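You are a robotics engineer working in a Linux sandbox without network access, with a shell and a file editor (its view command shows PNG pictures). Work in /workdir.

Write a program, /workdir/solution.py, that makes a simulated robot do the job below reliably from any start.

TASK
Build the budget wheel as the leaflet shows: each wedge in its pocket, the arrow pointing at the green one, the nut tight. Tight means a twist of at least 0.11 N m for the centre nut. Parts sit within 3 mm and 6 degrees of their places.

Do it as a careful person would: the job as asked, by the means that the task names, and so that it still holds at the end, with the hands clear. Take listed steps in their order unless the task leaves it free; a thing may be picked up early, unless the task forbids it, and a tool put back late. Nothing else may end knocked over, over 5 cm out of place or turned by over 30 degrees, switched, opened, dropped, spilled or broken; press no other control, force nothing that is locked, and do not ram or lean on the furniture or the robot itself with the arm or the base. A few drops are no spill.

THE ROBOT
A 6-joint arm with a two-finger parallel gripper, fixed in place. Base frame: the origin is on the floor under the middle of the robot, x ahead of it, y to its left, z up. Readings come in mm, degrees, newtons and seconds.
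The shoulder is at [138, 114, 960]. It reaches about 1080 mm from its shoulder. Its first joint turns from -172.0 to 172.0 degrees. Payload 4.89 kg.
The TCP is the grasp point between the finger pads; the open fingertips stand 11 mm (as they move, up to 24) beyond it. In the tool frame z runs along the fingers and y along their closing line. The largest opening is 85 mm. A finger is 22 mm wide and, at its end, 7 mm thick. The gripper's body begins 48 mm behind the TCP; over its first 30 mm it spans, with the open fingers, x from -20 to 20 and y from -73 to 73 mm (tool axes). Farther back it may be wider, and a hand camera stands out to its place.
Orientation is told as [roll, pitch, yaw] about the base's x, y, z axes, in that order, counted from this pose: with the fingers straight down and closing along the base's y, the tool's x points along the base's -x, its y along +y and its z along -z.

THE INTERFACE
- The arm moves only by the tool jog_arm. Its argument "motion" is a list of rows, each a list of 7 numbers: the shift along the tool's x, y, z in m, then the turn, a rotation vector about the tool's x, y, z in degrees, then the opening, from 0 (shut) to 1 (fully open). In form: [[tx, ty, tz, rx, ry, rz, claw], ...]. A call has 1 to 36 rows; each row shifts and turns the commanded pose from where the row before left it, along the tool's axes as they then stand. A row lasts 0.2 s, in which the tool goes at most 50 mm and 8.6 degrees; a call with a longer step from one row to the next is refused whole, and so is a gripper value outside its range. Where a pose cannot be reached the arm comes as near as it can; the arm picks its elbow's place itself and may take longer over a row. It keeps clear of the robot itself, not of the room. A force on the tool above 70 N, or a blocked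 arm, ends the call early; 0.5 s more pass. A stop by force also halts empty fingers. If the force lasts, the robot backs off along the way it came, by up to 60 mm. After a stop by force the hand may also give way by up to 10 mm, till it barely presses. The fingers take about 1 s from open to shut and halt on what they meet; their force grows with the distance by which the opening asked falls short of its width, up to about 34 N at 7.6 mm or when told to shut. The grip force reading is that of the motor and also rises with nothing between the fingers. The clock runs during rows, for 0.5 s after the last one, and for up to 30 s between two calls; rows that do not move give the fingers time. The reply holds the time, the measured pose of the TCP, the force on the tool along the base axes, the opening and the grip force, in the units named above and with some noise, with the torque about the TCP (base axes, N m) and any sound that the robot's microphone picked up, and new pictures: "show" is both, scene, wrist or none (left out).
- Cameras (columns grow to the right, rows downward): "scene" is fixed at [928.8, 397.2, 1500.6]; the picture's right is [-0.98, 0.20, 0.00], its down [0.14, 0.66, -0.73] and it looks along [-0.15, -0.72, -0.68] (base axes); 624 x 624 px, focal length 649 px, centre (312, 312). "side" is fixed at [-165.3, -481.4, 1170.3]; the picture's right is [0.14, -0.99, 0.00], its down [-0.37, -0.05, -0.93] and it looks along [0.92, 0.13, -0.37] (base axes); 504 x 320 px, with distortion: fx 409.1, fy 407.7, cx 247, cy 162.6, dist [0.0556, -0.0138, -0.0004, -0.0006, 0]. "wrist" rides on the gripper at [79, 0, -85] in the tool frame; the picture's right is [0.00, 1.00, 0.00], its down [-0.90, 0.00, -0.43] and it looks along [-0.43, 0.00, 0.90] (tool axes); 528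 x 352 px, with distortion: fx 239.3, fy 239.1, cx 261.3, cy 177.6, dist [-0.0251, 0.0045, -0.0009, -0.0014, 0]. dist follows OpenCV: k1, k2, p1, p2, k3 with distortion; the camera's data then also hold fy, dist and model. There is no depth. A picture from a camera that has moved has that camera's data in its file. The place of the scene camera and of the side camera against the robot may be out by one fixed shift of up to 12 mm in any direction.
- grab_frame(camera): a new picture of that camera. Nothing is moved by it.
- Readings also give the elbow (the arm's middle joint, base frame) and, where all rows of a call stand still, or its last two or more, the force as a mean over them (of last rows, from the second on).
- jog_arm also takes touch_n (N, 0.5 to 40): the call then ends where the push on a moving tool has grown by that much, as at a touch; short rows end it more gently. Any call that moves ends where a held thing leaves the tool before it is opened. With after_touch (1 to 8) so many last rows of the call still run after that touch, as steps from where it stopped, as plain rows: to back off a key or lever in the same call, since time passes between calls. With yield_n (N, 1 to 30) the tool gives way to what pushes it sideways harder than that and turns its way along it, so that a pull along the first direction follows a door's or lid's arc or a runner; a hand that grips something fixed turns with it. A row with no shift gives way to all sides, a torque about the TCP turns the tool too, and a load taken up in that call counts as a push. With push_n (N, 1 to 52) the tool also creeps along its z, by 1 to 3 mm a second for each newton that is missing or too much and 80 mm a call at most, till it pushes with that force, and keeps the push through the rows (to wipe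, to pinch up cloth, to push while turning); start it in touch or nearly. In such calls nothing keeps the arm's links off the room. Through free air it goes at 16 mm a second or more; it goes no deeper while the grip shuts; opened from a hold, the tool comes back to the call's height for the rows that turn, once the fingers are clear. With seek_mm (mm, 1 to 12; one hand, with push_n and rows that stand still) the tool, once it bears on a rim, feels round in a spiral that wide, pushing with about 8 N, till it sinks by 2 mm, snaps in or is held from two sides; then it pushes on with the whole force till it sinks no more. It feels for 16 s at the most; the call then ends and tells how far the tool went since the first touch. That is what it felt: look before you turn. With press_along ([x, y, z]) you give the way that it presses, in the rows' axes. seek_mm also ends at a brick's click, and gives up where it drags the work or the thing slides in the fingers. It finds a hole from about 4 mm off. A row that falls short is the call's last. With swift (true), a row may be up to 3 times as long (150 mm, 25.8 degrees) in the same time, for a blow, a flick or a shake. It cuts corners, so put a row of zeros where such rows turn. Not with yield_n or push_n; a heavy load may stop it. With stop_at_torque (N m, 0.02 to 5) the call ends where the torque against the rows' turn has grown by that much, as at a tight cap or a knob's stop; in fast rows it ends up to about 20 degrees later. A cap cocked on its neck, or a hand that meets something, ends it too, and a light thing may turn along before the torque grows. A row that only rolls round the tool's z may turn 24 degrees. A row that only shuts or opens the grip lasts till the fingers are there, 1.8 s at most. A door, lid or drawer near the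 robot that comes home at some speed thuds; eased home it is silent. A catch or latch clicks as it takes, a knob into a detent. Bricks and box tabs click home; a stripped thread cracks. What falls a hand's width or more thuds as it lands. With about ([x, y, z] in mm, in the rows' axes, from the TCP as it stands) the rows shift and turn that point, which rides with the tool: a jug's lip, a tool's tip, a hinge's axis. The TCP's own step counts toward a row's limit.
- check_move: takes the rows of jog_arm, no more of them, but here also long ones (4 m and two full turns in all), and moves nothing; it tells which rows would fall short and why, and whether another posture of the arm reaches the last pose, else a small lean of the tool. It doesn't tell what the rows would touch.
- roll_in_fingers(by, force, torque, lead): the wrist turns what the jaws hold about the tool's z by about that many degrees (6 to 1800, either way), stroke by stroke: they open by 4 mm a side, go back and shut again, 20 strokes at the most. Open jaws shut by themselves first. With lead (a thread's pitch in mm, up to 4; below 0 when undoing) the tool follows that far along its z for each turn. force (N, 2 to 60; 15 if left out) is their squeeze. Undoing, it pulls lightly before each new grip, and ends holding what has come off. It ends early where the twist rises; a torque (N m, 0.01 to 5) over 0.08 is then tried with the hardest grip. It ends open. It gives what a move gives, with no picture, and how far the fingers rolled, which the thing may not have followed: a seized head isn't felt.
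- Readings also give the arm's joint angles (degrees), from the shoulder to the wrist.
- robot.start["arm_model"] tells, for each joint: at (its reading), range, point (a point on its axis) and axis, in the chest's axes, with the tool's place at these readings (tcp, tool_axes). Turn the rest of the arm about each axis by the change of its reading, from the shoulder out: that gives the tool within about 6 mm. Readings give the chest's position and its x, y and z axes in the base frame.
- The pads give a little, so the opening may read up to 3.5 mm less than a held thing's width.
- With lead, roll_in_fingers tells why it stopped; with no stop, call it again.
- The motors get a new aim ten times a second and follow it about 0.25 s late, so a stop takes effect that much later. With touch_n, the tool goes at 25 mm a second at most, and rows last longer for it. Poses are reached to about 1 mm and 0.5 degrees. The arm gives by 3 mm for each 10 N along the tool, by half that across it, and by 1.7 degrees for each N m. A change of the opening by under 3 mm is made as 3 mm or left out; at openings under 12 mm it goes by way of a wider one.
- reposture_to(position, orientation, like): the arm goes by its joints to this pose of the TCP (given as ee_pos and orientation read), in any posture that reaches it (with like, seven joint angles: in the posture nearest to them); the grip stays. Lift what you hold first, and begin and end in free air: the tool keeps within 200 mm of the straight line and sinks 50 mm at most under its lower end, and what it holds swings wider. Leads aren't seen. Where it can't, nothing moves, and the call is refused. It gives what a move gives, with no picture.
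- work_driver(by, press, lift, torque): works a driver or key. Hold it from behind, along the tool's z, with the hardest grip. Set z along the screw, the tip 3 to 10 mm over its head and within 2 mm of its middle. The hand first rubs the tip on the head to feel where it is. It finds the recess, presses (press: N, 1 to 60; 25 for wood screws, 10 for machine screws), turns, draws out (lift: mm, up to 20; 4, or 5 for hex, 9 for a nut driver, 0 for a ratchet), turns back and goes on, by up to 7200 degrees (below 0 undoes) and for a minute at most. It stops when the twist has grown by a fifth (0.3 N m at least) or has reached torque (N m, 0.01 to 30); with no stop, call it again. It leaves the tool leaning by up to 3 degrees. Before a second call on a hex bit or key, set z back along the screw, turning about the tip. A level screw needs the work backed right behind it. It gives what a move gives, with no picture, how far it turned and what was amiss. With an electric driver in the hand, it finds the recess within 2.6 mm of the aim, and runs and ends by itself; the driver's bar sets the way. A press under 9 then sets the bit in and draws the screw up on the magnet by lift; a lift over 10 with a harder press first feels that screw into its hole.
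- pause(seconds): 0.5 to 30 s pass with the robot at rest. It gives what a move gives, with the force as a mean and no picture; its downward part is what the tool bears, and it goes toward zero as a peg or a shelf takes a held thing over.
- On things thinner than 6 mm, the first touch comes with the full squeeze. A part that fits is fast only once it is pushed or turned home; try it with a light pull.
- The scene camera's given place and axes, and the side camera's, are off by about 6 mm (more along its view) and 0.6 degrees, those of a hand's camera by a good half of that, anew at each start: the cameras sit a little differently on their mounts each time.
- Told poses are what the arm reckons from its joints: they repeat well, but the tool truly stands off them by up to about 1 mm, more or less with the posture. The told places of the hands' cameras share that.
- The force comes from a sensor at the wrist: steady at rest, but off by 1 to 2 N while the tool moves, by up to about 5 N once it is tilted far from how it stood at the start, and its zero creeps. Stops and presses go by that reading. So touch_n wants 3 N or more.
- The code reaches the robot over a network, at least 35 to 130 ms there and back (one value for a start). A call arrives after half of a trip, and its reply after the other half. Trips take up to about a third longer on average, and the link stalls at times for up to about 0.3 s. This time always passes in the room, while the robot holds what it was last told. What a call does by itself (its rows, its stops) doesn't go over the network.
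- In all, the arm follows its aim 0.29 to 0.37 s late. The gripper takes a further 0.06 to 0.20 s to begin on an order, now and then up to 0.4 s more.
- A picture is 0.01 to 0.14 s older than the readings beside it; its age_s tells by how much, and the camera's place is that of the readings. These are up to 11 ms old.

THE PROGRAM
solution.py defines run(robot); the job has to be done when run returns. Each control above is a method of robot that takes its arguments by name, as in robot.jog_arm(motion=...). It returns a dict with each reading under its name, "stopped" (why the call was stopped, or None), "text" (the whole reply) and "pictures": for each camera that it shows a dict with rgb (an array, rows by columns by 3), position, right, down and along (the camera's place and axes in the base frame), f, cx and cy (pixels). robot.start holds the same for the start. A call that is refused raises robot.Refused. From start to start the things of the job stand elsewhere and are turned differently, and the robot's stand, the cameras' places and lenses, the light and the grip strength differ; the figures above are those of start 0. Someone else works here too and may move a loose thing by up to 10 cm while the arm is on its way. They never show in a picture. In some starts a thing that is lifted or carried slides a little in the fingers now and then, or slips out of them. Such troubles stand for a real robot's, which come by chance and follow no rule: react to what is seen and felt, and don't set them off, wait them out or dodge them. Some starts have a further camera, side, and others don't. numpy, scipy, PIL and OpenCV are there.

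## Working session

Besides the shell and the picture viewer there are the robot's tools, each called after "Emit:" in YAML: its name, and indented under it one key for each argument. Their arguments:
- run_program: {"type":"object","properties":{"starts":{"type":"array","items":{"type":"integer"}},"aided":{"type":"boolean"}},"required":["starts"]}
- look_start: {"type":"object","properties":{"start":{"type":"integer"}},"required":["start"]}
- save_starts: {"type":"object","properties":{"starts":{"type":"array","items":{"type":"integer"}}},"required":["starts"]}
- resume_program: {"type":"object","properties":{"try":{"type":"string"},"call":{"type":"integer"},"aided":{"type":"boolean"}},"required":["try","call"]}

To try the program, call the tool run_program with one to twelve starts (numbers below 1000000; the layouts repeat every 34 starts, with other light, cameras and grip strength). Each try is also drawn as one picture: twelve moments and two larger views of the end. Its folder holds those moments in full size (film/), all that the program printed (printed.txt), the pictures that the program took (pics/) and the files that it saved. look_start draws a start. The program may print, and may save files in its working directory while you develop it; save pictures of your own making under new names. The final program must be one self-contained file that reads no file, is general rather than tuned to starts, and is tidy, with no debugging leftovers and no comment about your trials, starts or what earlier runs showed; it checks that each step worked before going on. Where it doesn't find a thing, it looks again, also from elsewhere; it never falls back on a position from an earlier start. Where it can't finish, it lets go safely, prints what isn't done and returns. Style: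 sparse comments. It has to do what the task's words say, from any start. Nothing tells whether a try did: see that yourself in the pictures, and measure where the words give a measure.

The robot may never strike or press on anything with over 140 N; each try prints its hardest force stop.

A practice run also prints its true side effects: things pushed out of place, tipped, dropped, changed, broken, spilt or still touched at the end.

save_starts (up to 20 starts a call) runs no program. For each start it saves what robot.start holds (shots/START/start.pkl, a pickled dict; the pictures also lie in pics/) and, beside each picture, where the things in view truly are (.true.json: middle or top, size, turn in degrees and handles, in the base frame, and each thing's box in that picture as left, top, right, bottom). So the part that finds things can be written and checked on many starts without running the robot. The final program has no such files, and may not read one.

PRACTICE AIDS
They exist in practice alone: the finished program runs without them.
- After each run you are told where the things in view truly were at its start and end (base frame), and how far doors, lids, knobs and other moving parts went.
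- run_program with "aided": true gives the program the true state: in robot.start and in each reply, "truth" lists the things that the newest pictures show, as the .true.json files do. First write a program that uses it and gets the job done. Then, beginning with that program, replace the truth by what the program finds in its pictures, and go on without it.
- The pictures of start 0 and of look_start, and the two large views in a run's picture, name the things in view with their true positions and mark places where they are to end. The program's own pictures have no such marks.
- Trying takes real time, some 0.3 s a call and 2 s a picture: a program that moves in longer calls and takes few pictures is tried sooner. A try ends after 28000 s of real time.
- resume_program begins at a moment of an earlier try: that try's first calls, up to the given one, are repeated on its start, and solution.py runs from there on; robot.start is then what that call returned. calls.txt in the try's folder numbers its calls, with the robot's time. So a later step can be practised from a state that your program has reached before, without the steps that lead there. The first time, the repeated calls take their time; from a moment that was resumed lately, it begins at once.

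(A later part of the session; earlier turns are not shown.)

```bash
cd /workdir && for f in runs/035_*/out.txt; do echo $f; grep -E "NOTE|TROUBLE|!!|Error|shut_on|confirm" $f | sed 's/  */ /g' | cut -c1-170 | head -40; done
```

```text
runs/035_start205889/out.txt
[35 p16] confirm nut True [0.94] [ 665.27 -473.04 739.89 -0. -0. -0. ] vs true [ 0.3 -0. -0.1 6. ] tilt 0
[37 p16] shut_on 29.2 [ 665.5 -473.3 767.9 -49.8 0.3 -0.1] [0.1, -0.2, 1.1]
[38 p17] NOTE collar False 0
[47 p17] shut_on 28.8 [ 653. -482. 765.4 -140.3 54.9 0. ] [-2.3, 1.5, 2.8]
[53 p17] shut_on 28.8 [ 643.5 -489.8 766.9 -140.3 55.3 -0.5] [-3.0, 2.5, 2.0]
[58 p17] turn_over NOTE {'name': 'centre nut', 'centre': [665.0, -473.0, 748.0], 'size': [30.0, 30.0, 16.0], 'yaw': -5.0, 'tilt': 180, 'foot_top_z': [740.0, 756.0]}
[69 p22] confirm nut True [0.63] [ 662.85 -469.82 740.19 -0. 0. 0. ] vs true [-2.4 3. 0.2 5. ] tilt 180
[72 p22] shut_on 28.8 [ 663.1 -469.8 768.6 -50. 0.1 0. ] [-0.2, 0.2, 0.9]
[73 p23] NOTE collar True 180
[75 p23] !! ['stopped in row 7: the held thing left the tool; the commanded pose is now the measured one']
[75 p23] TROUBLE ['turn_over:nut', 'set_down:nut'] it slipped out of the fingers
[87 p27] confirm nut True [0.6] [ 663.37 -479.59 736.38 0. 3.79 -4.29] vs true [-0.7 0.1 -3.6 28. ] tilt 180
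[90 p27] shut_on 30.0 [ 665. -477.8 765.2 -119.6 -5.8 -1.1] [0.9, -0.6, 1.5]
[106 p32] confirm nut True [0.67] [ 660.62 -477.51 740.3 0. 0. -0. ] vs true [-3.3 1.1 0.3 28. ] tilt 180
[110 p32] shut_on 29.6 [ 660.6 -477.6 768.6 -50.1 -0.1 0.3] [-0.3, 0.3, 0.9]
[111 p33] NOTE collar True 180
[120 p33] shut_on 29.6 [ 649.9 -487.9 765.1 -140.3 54.9 -0.4] [-3.1, 2.4, 1.8]
[121 p33] !! ['stopped in row 17: the held thing left the tool; the commanded pose is now the measured one']
[121 p33] TROUBLE ['turn_over:nut'] it slipped out of the fingers
runs/035_start424309/out.txt
[35 p16] confirm nut True [0.83] [ 809.26 -475.21 740.78 0. 0. 0. ] vs true [ 0.9 0.9 0.8 57. ] tilt 0
[38 p16] shut_on 29.5 [ 804.3 -469.6 771.3 -50.1 -32. -0.1] [-1.2, -1.2, 1.0]
[48 p18] confirm nut True [0.87] [ 783.44 -374.18 740.76 -0. -0. 0. ] vs true [ 0.8 1.2 0.8 62. ] tilt 0
[50 p18] shut_on 29.5 [ 783.7 -374.6 768.9 -39.9 0.1 0.1] [-0.3, 0.2, 0.3]
[51 p19] NOTE collar False 0
[60 p19] shut_on 29.5 [ 673.2 -510.7 765.4 -130.6 55.2 -0.5] [-2.6, 0.9, -1.3]
[66 p19] shut_on 29.2 [ 664.6 -521. 767.6 -129.7 54.9 -0.1] [-2.0, 0.8, -1.2]
[71 p19] turn_over NOTE {'name': 'centre nut', 'centre': [682.0, -500.0, 748.0], 'size': [30.0, 30.0, 16.0], 'yaw': 95.0, 'tilt': 180, 'foot_top_z': [740.0, 756.0]}
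[76 p21] confirm nut True [0.73] [ 680.37 -497.81 740.78 -0. 0. -0. ] vs true [ 2.3 1.4 0.8 -95. ] tilt 180
[79 p21] shut_on 29.5 [ 680.2 -497.8 768.7 -49.7 0. -0.1] [-0.2, 0.0, 0.3]
[80 p22] NOTE collar False 180
[89 p22] shut_on 29.5 [ 669.5 -507.6 766.3 -139.9 55.2 0.1] [-2.5, 0.9, -1.1]
[95 p22] shut_on 29.5 [ 658.6 -515.5 767.4 -140. 54.8 -0.2] [-2.1, 1.0, -1.1]
[100 p22] turn_over NOTE {'name': 'centre nut', 'centre': [681.0, -498.0, 748.0], 'size': [30.0, 30.0, 16.0], 'yaw': -97.0, 'tilt': 0, 'foot_top_z': [740.0, 756.0]}
[105 p24] confirm nut True [0.92] [ 681.83 -498.47 740.87 0. -0. 0. ] vs true [ 0.4 0.9 0.9 97. ] tilt 0
[107 p24] shut_on 29.2 [ 682.2 -499.1 769.5 -49.9 0.1 -0.4] [-0.5, -0.2, 0.4]
[108 p25] NOTE collar False 0
```

```bash
cd /workdir && ls && cat src/1_model.py && cat src/2_vision.py
```

```text
__pycache__
bcal.py
bcollar.py
bench.py
bheld.py
bheld2.py
bheld3.py
brief.sh
bstudy.py
bsurv2.py
bsurvey.py
btop.py
btop2.py
clean.py
col.py
cp.py
ed.py
explore1.py
explore2.py
g1.py
g2.py
g3.py
g4.py
g5.py
geo.py
good_020.py
good_027.py
good_029.py
good_030.py
good_034.py
lab.py
last.sh
lint.py
mk.sh
mont.py
ov.py
par.pkl
pics
py
res.py
rp.py
runs
sab.py
sab2.py
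sab3.py
shots
solution.py
src
src_015
src_020
src_027
src_029
src_034
start0
t1.py
v
vis.py
"""Builds the budget wheel: eight wedges, then the hub disc, the arrow and the nut.

Lengths are in mm, angles in degrees, poses are 4x4 matrices. The hand frame sits at the
TCP with z towards the wrist, y along the closing line and the camera on its -x side.
"""
from functools import partial
from itertools import product

import cv2
import numpy as np
from numpy.linalg import inv, norm
from scipy.optimize import least_squares
from scipy.spatial import ConvexHull
from scipy.spatial.transform import Rotation

WEDGES = ["blue", "orange", "purple", "green", "red", "teal", "yellow", "pink"]
STACK = ["hub", "arrow", "nut"]

# Per cent of the wheel, anticlockwise. The board's x axis halves the green pocket.
SHARES = {"green": 14, "red": 12, "teal": 8, "yellow": 7, "pink": 5,
          "blue": 28, "orange": 16, "purple": 10}
DIVIDERS = 3.6 * (np.cumsum([0, *SHARES.values()]) - SHARES["green"] / 2)
POCKETS = dict(zip(SHARES, (DIVIDERS[:-1] + DIVIDERS[1:]) / 2))

# Ranges of hue, saturation and value, once the wood in a picture is scaled to WOOD.
WOOD = np.float32([0.5, 0.41, 0.315])
COLOURS = {
    "green": [(85, 152, 0.18, 1, 0.04, 9)],
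    "red": [(-15, 14, 0.42, 1, 0.08, 9)],
    "teal": [(153, 198, 0.16, 1, 0.04, 9)],
    "yellow": [(39, 62, 0.46, 1, 0.12, 9)],
    "pink": [(-40, 8, 0.15, 0.52, 0.12, 9)],
    "blue": [(200, 250, 0.2, 1, 0.04, 9)],
    "orange": [(14, 28, 0.55, 1, 0.15, 9)],
    "purple": [(252, 318, 0.16, 1, 0.05, 9)],
    "hub": [(-40, 320, 0, 0.22, 0.25, 9)],
    "arrow": [(-40, 320, 0, 0.22, 0, 0.6), (-40, 320, 0, 0.6, 0, 0.13)],
    "nut": [(35, 60, 0.54, 1, 0.05, 9), (30, 35, 0.66, 1, 0.05, 9), (40, 65, 0.25, 1, 0.6, 9)],
    "leaflet": [(-40, 320, 0, 0.23, 0.35, 9)],
}

DESK_HEIGHT = 740  # a usual desk; the true height is measured on the board
DEPTHS = np.array([0, -8, 8, -16, 16, -24, 24])  # how far off an uncalibrated camera may see it
FLOOR, RIM, BOSS, SQUARE, STUD = 18, 25, 32, 51, 64  # heights on the board
KNOB_RADIUS = 75  # from the wheel's middle
THREAD, THREAD_LENGTH = 1.25, 7.5  # the nut's way per turn and in all
TIGHT = 0.2  # N m; the 0.11 asked for and a margin for the sensor's noise

UP = np.array([0.0, 0.0, 1.0])
CARRY = 76  # height of a carried part above the table
HOVER = 26  # height above the grip for the last look at a part
STATIONS = [(190, 0, 0, 0), (120, -90, 0, 0), (120, 90, 0, 0), (110, 0, 0, 0), (95, 0, 25, 35),
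            (100, 0, -22, -35)]  # height, yaw, pitch and outward shift for the calibration
SWEEP = [(0, -60, 10), (-22, -60, 10), (-14, 40, 0), (10, 30, 0), (24, -30, 10)]  # turn, out, pitch
LOOKOUTS = [(0, 0), (60, 0), (-60, -40), (0, -120)]  # yaw and outward shift of a whole sweep
FLAT = (5, 5, 0.4, 10, 0.05, 0.05)  # doubt in the pose of a thing that lies on the table
NUDGES = [(0, 0), (0.7, 0), (-0.7, 0), (0.3, 0.7), (0.3, -0.7), (1.4, 0), (-1.4, 0)]


class Trouble(Exception):
    """A step did not work."""


# ---------------------------------------------------------------- geometry

def pose(x=0.0, y=0.0, z=0.0, yaw=0.0, pitch=0.0, roll=0.0):
    x, y, z, yaw, pitch, roll = np.broadcast_arrays(x, y, z, yaw, pitch, roll)
    out = np.zeros(x.shape + (4, 4))
    angles = np.stack([roll, pitch, yaw], -1)
    out[..., :3, :3] = Rotation.from_euler("xyz", angles, degrees=True).as_matrix()
    out[..., 3] = np.stack([x, y, z, np.ones(x.shape)], -1)
    return out


def unpack(frame):
    angles = Rotation.from_matrix(frame[:3, :3]).as_euler("xyz", degrees=True)
    return np.r_[frame[:3, 3], angles[::-1]]


def turned(frame, vectors):
    return vectors @ np.swapaxes(frame[..., :3, :3], -1, -2)


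def placed(frame, points):
    return turned(frame, points) + frame[..., None, :3, 3]


def at_height(frame, z):
    return pose(z=z - frame[2, 3]) @ frame


def levelled(frame, z):
    return pose(*frame[:2, 3], z, unpack(frame)[3])


def wrap(angle):
    return (angle + 180) % 360 - 180


def tilt(frame):
    return np.degrees(np.arccos(np.clip(frame[2, 2], -1, 1)))


def gap(one, other):
    return norm(one[:2, 3] - other[:2, 3])


def grid(*axes):
    return [axis.ravel() for axis in np.meshgrid(*axes)]


def arc(radius, start=0.0, end=360.0, count=48):
    angles = np.radians(np.linspace(start, end, count + 1))
    return radius * np.c_[np.cos(angles), np.sin(angles)]


def box(x0, x1, y0, y1):
    return np.array([(x0, y0), (x1, y0), (x1, y1), (x0, y1), (x0, y0)], float)


def lifted(line, *heights):
    return np.vstack([np.c_[line, np.full(len(line), z)] for z in heights])


def edge(line, z, step=3.0):
    """Even samples along a line: rows of a point and the normal to its right."""
    line = np.asarray(line, float)
    legs = np.diff(line, axis=0)
    ends = np.cumsum(norm(legs, axis=1))
    count = max(2, round(ends[-1] / step))
    along = (np.arange(count) + 0.5) * ends[-1] / count
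    leg = np.searchsorted(ends, along)
    way = legs[leg] / norm(legs[leg], axis=1)[:, None]
    points = line[leg + 1] - way * (ends[leg] - along)[:, None]
    return np.c_[lifted(points, z), way[:, 1], -way[:, 0], np.zeros(count)]


def lone(samples, shading=1.0):
    return np.c_[samples, np.tile([shading, np.inf], (len(samples), 1))]


class Solid:
    """A convex body."""

    def __init__(self, corners):
        hull = ConvexHull(corners)
        self.corners = hull.points[hull.vertices]
        self.planes = np.unique(hull.equations.round(5), axis=0)

    def heights(self, frame, points):
        return placed(inv(frame), points) @ self.planes[:, :3].T + self.planes[:, 3]

    def distance(self, frame, points):
        return self.heights(frame, points).max(-1).min()

    def hides(self, frame, points, eye, margin=0.8):
        near = self.heights(frame, points) - margin
        far = self.heights(frame, eye[None]) - margin
        cut = near / (near - far + 1e-12)
        enter = np.where(near >= far, cut, 0).max(1).clip(0)
        return enter < np.where(near < far, cut, 1).min(1).clip(max=1)


def beam(profile, *ends):
    return Solid([(x, y, z) for y in ends for x, z in profile])


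class Part:
    """A flat part. Its frame lies on its underside, beneath the knob or the hole."""

    def __init__(self, name, outline, thickness, width, tips, seat, entry, hole=None):
        self.name, self.thickness, self.seat = name, thickness, seat
        self.width = width  # between the fingers
        self.tips = tips  # height of the fingertips in the grip
        self.entry = entry  # height on the board where its close fit begins
        self.round = name in ("hub", "nut")
        self.thread = THREAD_LENGTH if name == "nut" else 0
        self.least = 0.4 if name in ("arrow", "nut") else 0.6  # share of its edges that shows
        self.outline = edge(outline, thickness, 2.5)
        self.middle = self.outline[:, :3].mean(0)
        self.area = cv2.contourArea(np.float32(outline))
        self.solids = [Solid(lifted(outline, 0, thickness))]
        if hole is None:
            self.solids.append(Solid(lifted(arc(7, count=12), thickness, 34)))
            self.details = edge(arc(6.7), 32.9)
        else:
            self.details = edge(hole[::-1], thickness, 1.7)

    def doubt(self, spread=FLAT):
        """The spread for a fit. A round part's turn can't be seen, so it is held."""
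        return np.multiply(spread, (1, 1, 1, 1e-3 if self.round else 1, 1, 1))

    def grips(self, pitch):
        """The hand's poses on the part, leaning by this much about the closing line."""
        yaws = np.arange(0, 360, 10) if self.round or pitch else np.arange(-110, 111, 10)
        if self.name == "arrow":
            yaws = [0, 180]
        z = self.tips + 5 * np.sin(np.radians(abs(pitch)))
        return pose(0, 0, z, yaws, pitch) @ pose(-6 * np.sign(pitch), 0, fingertips(self.width))

    def edges(self, view, frame):
        """Edge samples: point, normal, how much mere shading counts, pixels to the next edge."""
        base = self.outline * (1, 1, 0, 1, 1, 1)
        pixels, normals = view.project_edges(frame, self.outline)
        side = ((view.project(placed(frame, base[:, :3])) - pixels) * normals).sum(1)
        shown, shading = side > 0.3, 0.15 if self.name in SHARES else 1.0
        samples = np.vstack([
            np.c_[self.outline, np.where(side > 3, 1, shading), np.where(shown, side, np.inf)],
            np.c_[base, np.full(len(base), shading), -side][shown]])
        for knob in self.solids[1:]:
            samples = samples[~knob.hides(frame, placed(frame, samples[:, :3]), view.eye)]
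        return np.vstack([samples, lone(self.details, shading)])

    def votes(self, view, frames, margin):
        """For each pose and outline sample: 1 if the colour ends there, NaN if hidden."""
        samples = self.outline[::max(1, len(self.outline) // 32)]
        top, normals = placed(frames, samples[:, :3]), turned(frames, samples[:, 3:])
        facing = ((view.eye - top) * normals).sum(-1) > 0
        rim = top - facing[..., None] * samples[:, 2:3] * frames[:, None, :3, 2]
        return (view.sample(self.name, top - margin * normals)
                - view.sample(self.name, rim + margin * normals))


def wedge(name):
    half, inset, inner, outer = 1.8 * SHARES[name], 1.8, 16.2, 96.0
    end = half - np.degrees(np.arcsin(inset / outer))
    nose = (inner * np.sin(np.radians(half)) - inset) / np.cos(np.radians(half))
    outline = np.vstack([(inner, -nose), arc(outer, -end, end, 24), (inner, nose), (inner, -nose)])
    seat = pose(yaw=POCKETS[name]) @ pose(KNOB_RADIUS + 0.2, 0, FLOOR)
    return Part(name, outline - (KNOB_RADIUS, 0), 13.6, 14, 16, seat, BOSS)


def tipped(name, angle):
    """A wedge's pose when it is tipped over one of its long edges, which lies along x."""
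    side = np.copysign(1, angle)
    return pose(roll=angle) @ pose(y=-1.8 * side, yaw=1.8 * SHARES[name] * side) @ pose(KNOB_RADIUS)


def strip(part, side):
    """A wedge on its side as it looks from above: a strip that rises from its nose."""
    lie = tipped(part.name, 90 * side)
    x, _, z = placed(lie, part.outline[:, :3]).T
    ridge = sorted(zip(x[z > 0.1], z[z > 0.1]))
    outline = box(x.min(), x.max(), *sorted([0, -side * part.thickness]))
    look = Part(part.name, outline, part.thickness, part.width, part.tips, part.seat, part.entry)
    look.outline[:, 2] = np.interp(look.outline[:, 0], *zip(*ridge))
    knob = box(lie[0, 3] - 7, lie[0, 3] + 7, -16 * side, -34 * side)[1:]
    look.details = edge(knob[::-side], lie[2, 3], 1.5)
    return look


ARROW = np.array([(-22, -12), (12, -12), (50, 0), (12, 12), (-22, 12), (-22, -12)], float)
PARTS = {name: wedge(name) for name in SHARES}
PARTS["hub"] = Part("hub", arc(28), 10, 56, 2, pose(z=BOSS), SQUARE, arc(7.4))
PARTS["arrow"] = Part("arrow", ARROW, 10, 24, 2, pose(z=BOSS + 10), SQUARE,
                      box(-5.5, 5.5, -5.5, 5.5))
PARTS["nut"] = Part("nut", arc(14.35), 16, 30, 4, pose(z=BOSS + 20), STUD, arc(4.2))


class Board:
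    """The round board with the parts that are on it so far."""

    solids = [Solid(lifted(arc(105), 0, RIM)),
              Solid(lifted(arc(15.5, count=16), FLOOR, BOSS - 1)),
              Solid(lifted(box(-5, 5, -5, 5), BOSS, STUD))]

    def __init__(self):
        self.parts = {}
        lines = [edge(arc(104.85, count=180), RIM, 6), edge(arc(97, count=180), RIM, 8),
                 edge(arc(15.5), BOSS)]
        for start, end in zip(DIVIDERS, DIVIDERS[1:]):
            inner, outer = (arc(radius, start + 3, end - 3) for radius in (81.05, 90.65))
            lines += [edge(band, FLOOR + 0.2, 6) for band in (inner, outer)]
            lines += [edge([inner[i], outer[i]], FLOOR + 0.2) for i in (0, -1)]
            for side in (-1.05, 1.05):
                wall = placed(pose(yaw=start), np.array([(25, side, 0), (78, side, 0)]))
                lines.append(edge(wall[:, :2], 23.6, 6))
        self.lines = np.vstack(lines)

    def edges(self, view, frame):
        eye = placed(inv(frame), view.eye[None])[0]
        covers = [(solid, pose()) for solid in self.solids[1:]] + bodies(self.parts)
        groups = [(lone(self.lines), [])]
        for name, seat in self.parts.items():
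            lines = PARTS[name].edges(view, frame @ seat)
            lines = np.c_[placed(seat, lines[:, :3]), turned(seat, lines[:, 3:6]), lines[:, 6:]]
            groups.append((lines[lines[:, 2] > RIM][::3], PARTS[name].solids))
        seen = []
        for samples, own in groups:
            for solid, place in covers:
                if solid not in own:
                    samples = samples[~solid.hides(place, samples[:, :3], eye)]
            seen.append(samples)
        return np.vstack(seen)

    def votes(self, view, frames, margin):
        """For each pose: whether the colours run round the wheel as they should."""
        votes, radii = [], 86 + max(0, 4 - margin) * np.c_[[1, -1, 1, -1, 1, -1]]
        for name, start, end in zip(SHARES, DIVIDERS, DIVIDERS[1:]):
            z = FLOOR + PARTS[name].thickness * (name in self.parts)
            band, rim = (placed(frames, lifted(arc(radius, start + 6, end - 6, 5), z))
                         for radius in (radii, 99 + margin))
            votes.append(view.sample(name, band) - np.nan_to_num(view.sample(name, rim)))
        return np.concatenate(votes, -1)


class Leaflet:
    """The leaning leaflets, from the bottom corner at the free end of their row."""

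    solids = [beam([(0, 0), (135, 268), (200, 0)], 0, 900)]

    @staticmethod
    def edges(view, frame):
        side = placed(pose(pitch=-62), edge([(0, 0), (120, 0)], 0, 8).reshape(-1, 3))
        return lone(np.vstack([edge([(0, 400), (0, 0)], 0, 8), side.reshape(-1, 6)]))

    @staticmethod
    def votes(view, frames, margin):
        front = np.linspace((0, 8, 0), (0, 300, 0), 18)
        side = np.linspace((4, 0, 7), (60, 0, 113), 12)
        inwards = margin * np.repeat([(0.47, 0, 0.88), (0, 1, 0)], (18, 12), axis=0)
        points = np.vstack([front, side])
        beyond = placed(frames, np.linspace((6, -20, 0), (6, -120, 0), len(points)))
        return (view.sample("leaflet", placed(frames, points + inwards))
                - view.sample("leaflet", placed(frames, points - 2 * inwards))
                - np.nan_to_num(view.sample("leaflet", beyond)))


class Wall:
    """The wall and the window sill that juts out of it, from the table's back edge."""

    solids = [beam(box(0, 900, 0, 900), -900, 900), beam(box(-52, 200, 100, 145), -900, 900)]

    @staticmethod
    def edges(view, frame):
        return lone(edge([(0, -480), (0, -20)], 0, 8))
< truncated lines 395-452 >
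...tion.from_matrix(axes).as_matrix()
        self.set_mount(mount)
        self.hand = hand_pose(reply)

        hue, saturation, value = cv2.split(cv2.cvtColor(self.image / 255, cv2.COLOR_RGB2HSV))
        wood = (abs(hue - 30) < 18) & (abs(saturation - 0.38) < 0.18) & (value > 0.2)
        shade = np.median(self.image[wood], 0) if wood.mean() > 0.02 else 255 * WOOD
        self.wood = shade / norm(shade)
        self.hsv = cv2.cvtColor(self.image * (WOOD / shade), cv2.COLOR_RGB2HSV)
        self.hsv[..., 0] = (self.hsv[..., 0] + 40) % 360 - 40

        self.blind = np.ones(self.image.shape[:2], np.uint8)
        self.blind[2:-2, 2:-2] = 0
        self.masks = {}
        if camera == "wrist":
            for block in finger_blocks(reply["grip_width"]):
                self.cover(placed(self.hand, block))

    def set_mount(self, mount):
        self.frame = self.told @ mount
        self.eye = self.frame[:3, 3]

    def cover(self, corners):
        hull = cv2.convexHull(np.int32(self.project(corners).round()))
        cv2.fillConvexPoly(self.blind, hull, 1)
        cv2.polylines(self.blind, [hull], True, 1, 3)
        self.masks = {}

    def project(self, points):
        local = (points - self.eye) @ self.frame[:3, :3]
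        depth = np.maximum(local[..., 2], 1)
        x, y = local[..., 0] / depth, local[..., 1] / depth
        k1, k2, p1, p2, k3 = self.distortion
        r2 = np.minimum(x * x + y * y, 3)
        scale = 1 + r2 * (k1 + r2 * (k2 + r2 * k3)) + 2 * (p1 * y + p2 * x)
        return np.stack([x * scale + p2 * r2, y * scale + p1 * r2], -1) * self.focal + self.centre

    def project_edges(self, frame, samples):
        points = placed(frame, samples[:, :3])
        pixels = self.project(points)
        tangents = turned(frame, np.cross([0, 0, 0.1], samples[:, 3:6]))
        way = self.project(points + tangents) - pixels
        return pixels, way[:, ::-1] * (-1, 1) / (norm(way, axis=1)[:, None] + 1e-12)

    def on_plane(self, pixels, z):
        flat = (np.reshape(pixels, (-1, 1, 2)) - self.centre) / self.focal
        flat = cv2.undistortPoints(flat, np.eye(3), self.distortion)[:, 0]
        rays = turned(self.frame, lifted(flat, 1))
        return self.eye + rays * ((z - self.eye[2]) / np.minimum(rays[:, 2:], -1e-3))

    def mask(self, colour):
        if colour not in self.masks:
            found = [cv2.inRange(self.hsv, np.float64(span[::2]), np.float64(span[1::2]))
                     for span in COLOURS[colour]]
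            self.masks[colour] = np.where(self.blind, np.nan, np.any(found, 0))
        return self.masks[colour]

    def lookup(self, layer, pixels):
        x, y = np.moveaxis((pixels + 0.5).astype(int), -1, 0)
        return layer[y.clip(0, layer.shape[0] - 1), x.clip(0, layer.shape[1] - 1)]

    def sample(self, colour, points):
        return self.lookup(self.mask(colour), self.project(points))

    def blobs(self, colour, z):
        """Patches of a colour as they would lie at a height: area, middle and outline."""
        mask = cv2.morphologyEx(np.uint8(self.mask(colour) == 1), cv2.MORPH_OPEN, np.ones((2, 2)))
        found = []
        for contour in cv2.findContours(mask, cv2.RETR_EXTERNAL, cv2.CHAIN_APPROX_NONE)[0]:
            if cv2.contourArea(contour) > 12:
                outline = np.float32(self.on_plane(contour - 0.5, z)[:, :2])
                moments = cv2.moments(outline)
                area = moments["m00"] + 1e-9
                found.append((area, np.array([moments["m10"], moments["m01"]]) / area, outline))
        return sorted(found, key=lambda blob: -blob[0])

    def seek_edges(self, thing, frame, window, covers=()):
        """Pairs a thing's visible edge samples with the picture's edges near them."""
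        samples = thing.edges(self, frame)
        shading, neighbour = samples[:, 6:].T
        pixels, normals = self.project_edges(frame, samples)
        steps = np.arange(-window - 1, window + 1.01, 0.25)
        lines = np.float32(pixels[:, None] + normals[:, None] * steps[:, None])
        seen = ~self.lookup(self.blind, lines).any(1)
        for solid, place in covers:
            seen &= ~solid.hides(place, placed(frame, samples[:, :3]), self.eye)
        colours = cv2.remap(self.image, lines[..., 0], lines[..., 1], cv2.INTER_CUBIC)
        change = colours[:, 4:] - colours[:, :-4]
        shaded = (change @ self.wood)[..., None] * self.wood
        slope = norm(change - (1 - shading[:, None, None]) * shaded, axis=2)
        steps, inner = steps[4:-4], slope[:, 2:-2]
        peaks = inner * (inner >= slope[:, 1:-3]) * (inner >= slope[:, 3:-1])
        peaks *= steps / neighbour[:, None] < 0.5
        best = (peaks * np.exp(-0.5 * (steps / window) ** 2)).argmax(1)
        rows = np.arange(len(best))
        before, top, after = (slope[rows, best + k] for k in (0, 2, 4))
        shift = 0.25 * (after - before) / np.maximum(2 * top - before - after, 1e-6)
        found = pixels + normals * (steps[best] + shift.clip(-0.25, 0.25))[:, None]
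        good = seen & (peaks[rows, best] > 2 + 3 * shading)
        return Pairs(self, samples[good, :3], found[good], normals[good], samples[seen])


class Pairs:
    """Model points and the edges found for them in one view."""

    def __init__(self, view, points, pixels, normals, sought):
        self.view, self.points, self.pixels, self.normals = view, points, pixels, normals
        self.sought = len(np.unique(sought[:, :2], axis=0))

    def misses(self, frame):
        return ((self.view.project(placed(frame, self.points)) - self.pixels) * self.normals).sum(1)

    def agreement(self, frame):
        """The share of the outline that was met, at its upper or its lower edge."""
        met = self.points[abs(self.misses(frame)) < 0.7, :2]
        return len(np.unique(met, axis=0)) / max(self.sought, 25)


def softened(misses, scale):
    """Residuals under a Cauchy loss; neighbouring samples share their errors."""
    return np.sign(misses) * np.sqrt(np.log1p((misses / scale) ** 2)) * scale / 0.5


def varied(frame, changes, pivot):
    pivot = frame if pivot is None else pivot
    return pivot @ pose(*np.transpose(changes)) @ inv(pivot) @ frame


def fit(views, thing, prior, spread, start=0.0, windows=(4, 2.5, 1.5, 1.25), pivot=None,
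        covers=()):
    """Fits a pose to edges. spread is the doubt in x, y, z, yaw, pitch and roll about the pivot.

    A seventh unknown is how far blur makes the outline grow.
    """
    state = np.r_[np.divide(start, spread), 0]
    frame = varied(prior, state[:6] * spread, pivot)
    for window in windows:
        pairs = [view.seek_edges(thing, frame, window, covers) for view in views]

        def residuals(trial):
            guess = varied(prior, trial[:6] * spread, pivot)
            misses = np.concatenate([pair.misses(guess) for pair in pairs])
            return np.r_[softened(misses + 0.15 * trial[6], window / 4), trial]

        state = least_squares(residuals, state + 1e-3, method="lm", max_nfev=120).x
        frame = varied(prior, state[:6] * spread, pivot)
    weights = [pair.sought + 1e-3 for pair in pairs]
    return frame, np.average([pair.agreement(frame) for pair in pairs], weights=weights)


SHIFTS = [(x, y, 0, 0, 0, 0) for x, y in [(0, 0), *arc(2.5, 0, 300, 5)]]


def best_fit(views, thing, prior, spread, starts=SHIFTS, **options):
    """Fits from further starting poses for as long as the edges agree badly."""
    best = prior, -1
    for start in starts:
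        found = fit(views, thing, prior, spread, start, **options)
        if found[1] > best[1] + 0.03:
            best = found
        if best[1] > 0.9:
            break
    return best


def free_fit(views, thing, prior, spread, pivot=None, **options):
    """Fits a pose that may be far from the prior, guided there by the colours."""
    scatter = np.random.default_rng(0).normal
    best = np.zeros((50, 6))
    for scale, margin in ((1, 5), (0.5, 4), (0.3, 3), (0.2, 2.5), (0.12, 2), (0.07, 1.5)):
        trials = np.repeat(best, 20, 0) + scatter(size=(1000, 6)) * scale * spread
        scores = likeness(views, thing, varied(prior, trials, pivot), margin)
        best = trials[np.argsort(-scores)[:50]]
    return best_fit(views, thing, prior, spread, best[:8], pivot=pivot, **options)


def likeness(views, thing, frames, margin):
    """How well the colours in the views bear out each pose, up to 1."""
    frames = np.reshape(frames, (-1, 4, 4))
    votes = np.concatenate([thing.votes(view, frames, margin) for view in views], -1)
    least = 0.4 * votes.shape[1] / len(views)
    return np.nansum(votes, 1) / np.maximum(np.isfinite(votes).sum(1), least)


def match(views, thing, spot, z, anchor, yaws, margin=2.0):
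    """The best level pose that puts the thing's anchor point near a spot."""
    reach = np.arange(-12, 13, 4)
    x, y, yaw = grid(reach, reach, yaws)
    frames = pose(spot[0] + x, spot[1] + y, z, yaw) @ pose(-anchor[0], -anchor[1])
    frame = frames[likeness(views, thing, frames, margin + 2).argmax()]
    for step in (2, 2, 1):
        reach = step * np.arange(-2, 3)
        x, y, yaw = grid(reach, reach, 1.5 * reach if len(yaws) > 1 else 0)
        frames = frame @ pose(x, y, 0, yaw)
        scores = sum(likeness(views, thing, frames, k * margin) for k in (0.6, 1.5)) / 2
        x, y, yaw = np.average([x, y, yaw], 1, np.exp(40 * scores))
        frame = frame @ pose(x, y, 0, yaw)
    return scores.max(), frame


def distinct(spots, apart):
    kept = []
    for spot in spots:
        if all(norm(spot - other) > apart for other in kept):
            kept.append(spot)
    return kept


def best_of(found, least):
    score, frame = max(found, key=lambda item: item[0], default=(-1, None))
    return frame if score >= least else None


def find_board(view, board, heights, least=0.55):
    found = []
    for name, z in product(("blue", "orange", "green", "red", "purple"), heights):
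        anchor = arc(78, POCKETS[name])[0]
        spots = [spot for area, spot, _ in view.blobs(name, z + RIM) if 80 < area < 14000]
        found += [match([view], board, spot, z, anchor, np.arange(0, 360, 6)) for spot in spots[:8]]
        if best_of(found, 0.78) is not None:
            break
    return best_of(found, least)


def in_sight(views, part, frame):
    """The largest share of a part's outline that any one view takes in."""
    outline = placed(frame, part.outline[:, :3])
    return max(np.isfinite(view.sample(part.name, outline)).mean() for view in views)


def rough_poses(views, part, heights, allowed):
    """Level poses of a part that the colours suggest, with their scores, best first."""
    sectors = [[0]] if part.round else np.arange(0, 360, 10).reshape(4, -1)
    found = []
    for z in heights:
        spots = [spot for view in views for area, spot, _ in view.blobs(part.name, z + 7)
                 if 0.25 < area / part.area < 3.5 and allowed(spot)]
        margin = max(2, (views[0].eye[2] - z) / 110)
        found += [match(views, part, spot, z, part.middle, yaws, margin)
                  for spot in distinct(spots, 8)[:25] for yaws in sectors]
    found = [(score * in_sight(views, part, frame), frame) for score, frame in found]
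    return sorted(found, key=lambda item: -item[0])


def find_flat(views, part, z, allowed):
    """The pose of a part that lies flat at this height."""
    fitted = []
    for score, rough in rough_poses(views, part, [z], allowed)[:8]:
        if score > 0.4:
            frame, agreement = fit(views, part, rough, part.doubt())
            unseen = np.mean([likeness([view], part, frame, 3) < 0.4 for view in views])
            fitted.append((score + agreement - 0.3 * unseen, frame))
    return best_of(fitted, 0.95)


def find_askew(views, part, z, allowed, covers):
    """The pose of a part that may lean, or lie on top of other things, but face up."""
    roughs = rough_poses(views, part, z + np.arange(0, 60, 13), allowed)[:4]
    fitted = []
    for lean, bonus in ((0.01, 0.3), (15, 0)):
        for _, rough in roughs:
            frame, agreement = free_fit(views, part, rough, part.doubt((6, 6, 8, 10, lean, lean)),
                                        rough @ pose(*part.middle), covers=covers)
            score = likeness(views, part, frame, 2)[0]
            if agreement > 0.6 and score > 0.5:
                fitted.append((score + 2 * agreement + bonus, frame))
        if best_of(fitted, 2.9) is not None:
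            break
    frame = best_of(fitted, 0)
    if frame is None or tilt(frame) > 40:
        return None
    return levelled(frame, z) if tilt(frame) < 1 and frame[2, 3] < z + 4 else frame


def find_toppled(views, part, z, allowed, covers):
    """The pose of a wedge that lies on its side."""
    fitted = []
    for side in (-1, 1):
        look = strip(part, side)
        for score, rough in rough_poses(views, look, [z], allowed)[:2]:
            frame, agreement = best_fit(views, look, rough, FLAT, covers=covers)
            fitted.append((score + agreement, frame @ tipped(part.name, 90 * side)))
    return best_of(fitted, 1.45)


def collar_up(view, nut):
    """Whether the held nut is upside down: its collar's wall then shows as a dark crescent."""
    rings = np.array([lifted(arc(radius, 135, 225), 16) for radius in np.arange(5.5, 16, 0.5)])
    pixels = view.project(nut[:3, 3] + turned(view.hand, rings))
    light = view.lookup(view.hsv[..., 2], pixels).mean(1)
    return min(light[6:-6] / np.minimum(light[:-12], light[12:])) < 0.8


def find_fixtures(views, board):
    """The leaflet and the wall behind it."""
    z = board[2, 3]
    corners = [corner for view in views for area, _, outline in view.blobs("leaflet", z)
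               if area > 5000 for corner in cv2.approxPolyDP(outline, 12, True)[:, 0]]
    corners.sort(key=lambda corner: norm(corner - board[:2, 3]))
    rough = best_of([match(views, Leaflet, corner, z, (0, 0), np.arange(0, 360, 3), 3.0)
                     for corner in distinct(corners, 10)[:14]], 0.6)
    if rough is None:
        return {}
    leaflet, _ = fit(views, Leaflet, rough, FLAT)
    nearest = leaflet @ pose(208)
    starts = np.transpose(grid(range(0, 70, 8), 0, 0, (0, 3, -3), 0, 0))
    wall, agreement = best_fit(views, Wall, nearest, (30, 0.1, 0.1, 3, 0.01, 0.01), starts)
    return {"leaflet": leaflet, "wall": wall if agreement > 0.7 else nearest}


def solve_mount(pairs, board):
    """The hand camera's mounting error and the board's pose, from several views of it."""
    spread = np.array([5, 5, 5, 0.6, 0.6, 0.6, 30, 30, 10, 10])

    def residuals(state, scale):
        for pair in pairs:
            pair.view.set_mount(pose(*state[:6]))
        misses = np.concatenate([pair.misses(board @ pose(*state[6:])) for pair in pairs])
        return np.r_[softened(misses, scale), state / spread]

    state = np.zeros(10)
    for scale in (5, 1, 0.4):
        state = least_squares(residuals, state, args=(scale,), max_nfev=40).x
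    return pose(*state[:6]), board @ pose(*state[6:])
```

```bash
cd /workdir && cat src/3_arm.py && cat mk.sh && cat sab3.py && cat bcollar.py
```

```text
# ---------------------------------------------------------------- arm

class Arm:
    TO_TOOL = np.array([-1, 1, -1])

    def __init__(self, robot):
        self.robot, self.reply = robot, robot.start
        self.opening = robot.start["grip_width"]
        model = robot.start["arm_model"]
        points, axes, tcp = (np.array(model[key]) for key in ("point", "axis", "tcp"))
        self.shoulder = points[0] + robot.start["chest position"]
        self.sideways = (tcp - points[0]) @ axes[1]
        self.span = norm(np.cross(points[[3, 4]] - points[[1, 3]], axes[1]), axis=1).sum()
        self.neck = abs((points[6] - points[4]) @ axes[5])
        self.length = abs((tcp - points[5]) @ axes[6])
        self.twist_limit = min(model["range"][6][1], 180) - 12

    @property
    def hand(self):
        return hand_pose(self.reply)

    def wrist(self, hand):
        return hand[:3, 3] + self.length * hand[:3, 2] - self.shoulder

    def heading(self, hand):
        """The first joint's angle."""
        x, y, _ = self.wrist(hand)
        return np.degrees(np.arctan2(y, x) - np.arcsin(min(1, self.sideways / np.hypot(x, y))))

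    def slack(self, hand):
        """How much farther the elbow could still stretch."""
        across = pose(yaw=self.heading(hand))[:3, 1]
        ahead = np.cross(across, hand[:3, 2])
        bend = self.wrist(hand) - self.sideways * across - self.neck * ahead / norm(ahead)
        return self.span - norm(bend)

    def drawn_in(self, hand):
        """The pose, moved towards the robot if it lies beyond the arm's reach."""
        outwards = pose(yaw=self.heading(hand))[:3, 0]
        return pose(*outwards * 1.2 * min(0, self.slack(hand) - 5)) @ hand

    def twist(self, hand):
        return wrap(unpack(hand)[3] - self.heading(hand))

    def path(self, start, goals, step=35.0):
        """Poses along straight legs, turning the way that the wrist's range allows."""
        frames = [start]
        for goal in goals:
            one, other = unpack(frames[-1]), unpack(goal)
            one[3] = self.heading(frames[-1]) + self.twist(frames[-1])
            other[3] = self.heading(goal) + self.twist(goal)
            count = int(max(norm((other - one)[:3]) / step, norm((other - one)[3:]) / 7.5)) + 1
            frames += map(self.drawn_in, pose(*np.linspace(one, other, count + 1)[1:].T))
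        return np.array(frames)

    def jog(self, steps, **options):
        """Runs relative hand poses as rows; returns why they were stopped, if they were."""
        rows = [[*self.TO_TOOL * step[:3, 3] / 1000,
                 *self.TO_TOOL * Rotation.from_matrix(step[:3, :3]).as_rotvec(degrees=True),
                 min(1, self.opening / 85)] for step in steps]
        for first in range(0, len(rows), 36):
            motion = np.array(rows[first:first + 36]).tolist()
            self.reply = self.robot.jog_arm(motion=motion, **options)
            stopped = self.reply["stopped"]
            if stopped and "left the tool" in stopped:
                raise Trouble("it slipped out of the fingers")
            if stopped:
                return stopped
        return None

    def move(self, *goals, step=35.0, **options):
        frames = self.path(self.hand, goals, step)
        stopped = self.jog([*(inv(frames[:-1]) @ frames[1:]), pose()], **options)
        if stopped:
            raise Trouble(stopped)
        if norm((self.hand - goals[-1])[:3, 3]) > 12:
            raise Trouble("a pose was out of reach")

    def lift(self, by, step=20.0):
        self.move(pose(z=by) @ self.hand, step=step)

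    def settle(self, goal, within=0.35, lever=40.0):
        """Homes in on a pose. The joints stick, so each try starts with a small detour."""
        if np.abs(unpack(inv(self.hand) @ goal)).max() > 4:
            self.move(goal, step=5, touch_n=12)
        for attempt in range(10):
            error = inv(self.hand) @ goal
            x, y, z, *angles = unpack(error)
            miss = max(np.hypot(x, y), abs(z) / 4, lever * np.radians(np.abs(angles).max()))
            if miss < within * (1 + 0.06 * attempt):
                return
            detour = pose(1.5, 1.5, 1.5, 1) if miss < 1.5 else pose()
            gain = 0.75 if miss < 1.5 else 1.0
            if self.jog([detour, inv(detour) @ pose(*gain * unpack(error)), pose()], touch_n=12):
                raise Trouble("the hand met something")

    def lower(self, by, step=1.5, way=UP, force=4.0):
        """Goes straight down until something is touched; tells whether it was."""
        count = int(abs(by) / step) + 1
        shift = turned(inv(self.hand), -way * by / count)
        return bool(self.jog([pose(*shift)] * count, touch_n=force))

    def set_opening(self, opening):
        self.opening = opening
        self.jog([pose()] * 3)
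        return self.reply["grip_width"]

    def roll(self, by):
        """Turns a nut along its thread; returns how far, and whether it bore the full twist."""
        self.reply = self.robot.roll_in_fingers(by=float(by), torque=TIGHT,
                                                lead=float(np.copysign(THREAD, by)))
        self.opening = self.reply["grip_width"]
        return abs(self.reply["fingers rolled"]), "twist" in (self.reply["stopped"] or "")


#!/bin/bash
cd /workdir; cat src/[1-4]_*.py > clean.py; cp clean.py vis.py
if [ "$1" = clean ]; then cp clean.py solution.py; else cat clean.py src/dev.py $1 > solution.py; fi
python3 -m py_compile solution.py

_rng = np.random.default_rng()
_cu = collar_up
def collar_up(view, nut):
    r = _cu(view, nut); log("NOTE collar", r, _S["truth"]["centre nut"]["tilt"]); return r
_hook(Builder, "turn_over", lambda s, r, n, p: ("NOTE", _S["truth"]["centre nut"]))
_hook(Builder, "shut_on", lambda s, r, n, p: (s.arm.reply["grip_width"], unpack(s.arm.hand), s.arm.reply["ft_force"]))
def _main(robot):
    b = Builder(robot); b.calibrate(); b.survey(*LOOKOUTS[0])
    part = PARTS["nut"]
    lf = b.fixtures["leaflet"]
    for y in (100, 300):
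        b.travel(b.arm.drawn_in(lf @ pose(-45, y, 230, 0, -25))); b.look()
    b.grasp_upright(part)
    for k in range(2):
        try:
            b.turn_over(part)
            b.grasp_upright(part)
        except Trouble as t:
            b.let_go(part); b.grasp_upright(part)
    b.set_down(part)
from rp import *
import multiprocessing as mp
def dip(view,frame):
    rings = [lifted(arc(radius, 135, 225), 16) for radius in np.arange(5.5, 16, 0.5)]
    pixels = view.project(placed(frame, np.array(rings)))
    light = view.lookup(view.hsv[..., 2], pixels).mean(1)
    return min(light[6:-6] / np.minimum(light[:-12], light[12:]))
def one(run):
    try: b=calib(run)
    except Exception as e: return ''
    fs=pics(run); out=[]; part=PARTS['nut']
    for f in fs[-7:]:
        r=reply(f,29); z=r['ee_pos'][2]
        if not (830<z<852 or 792<z<798) or abs(r['orientation'][1])>4: continue
        v=View(reply(f,29 if z>830 else 44),'wrist',b.mount)
        e=v.hand@inv(part.grips(0)[0]) if z>830 else levelled(v.hand,b.table)
        if np.nanmean(v.sample('nut',placed(e,lifted(arc(9,count=12),16))))<.3: continue
        g,a=best_fit([v],part,e,part.doubt((2,2,.3,1,.1,.1)))
        out.append(('h' if z>830 else 'c')+'%.2f'%dip(v,g))
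    return run[9:]+' '+' '.join(out)
if __name__=='__main__':
    runs=[d.split('/')[-1] for d in sorted(glob.glob('runs/02[079]_*')+glob.glob('runs/03[04]_*')) if '955099' not in d]
    with mp.Pool(2) as p: print('; '.join(p.map(one,runs)))
```

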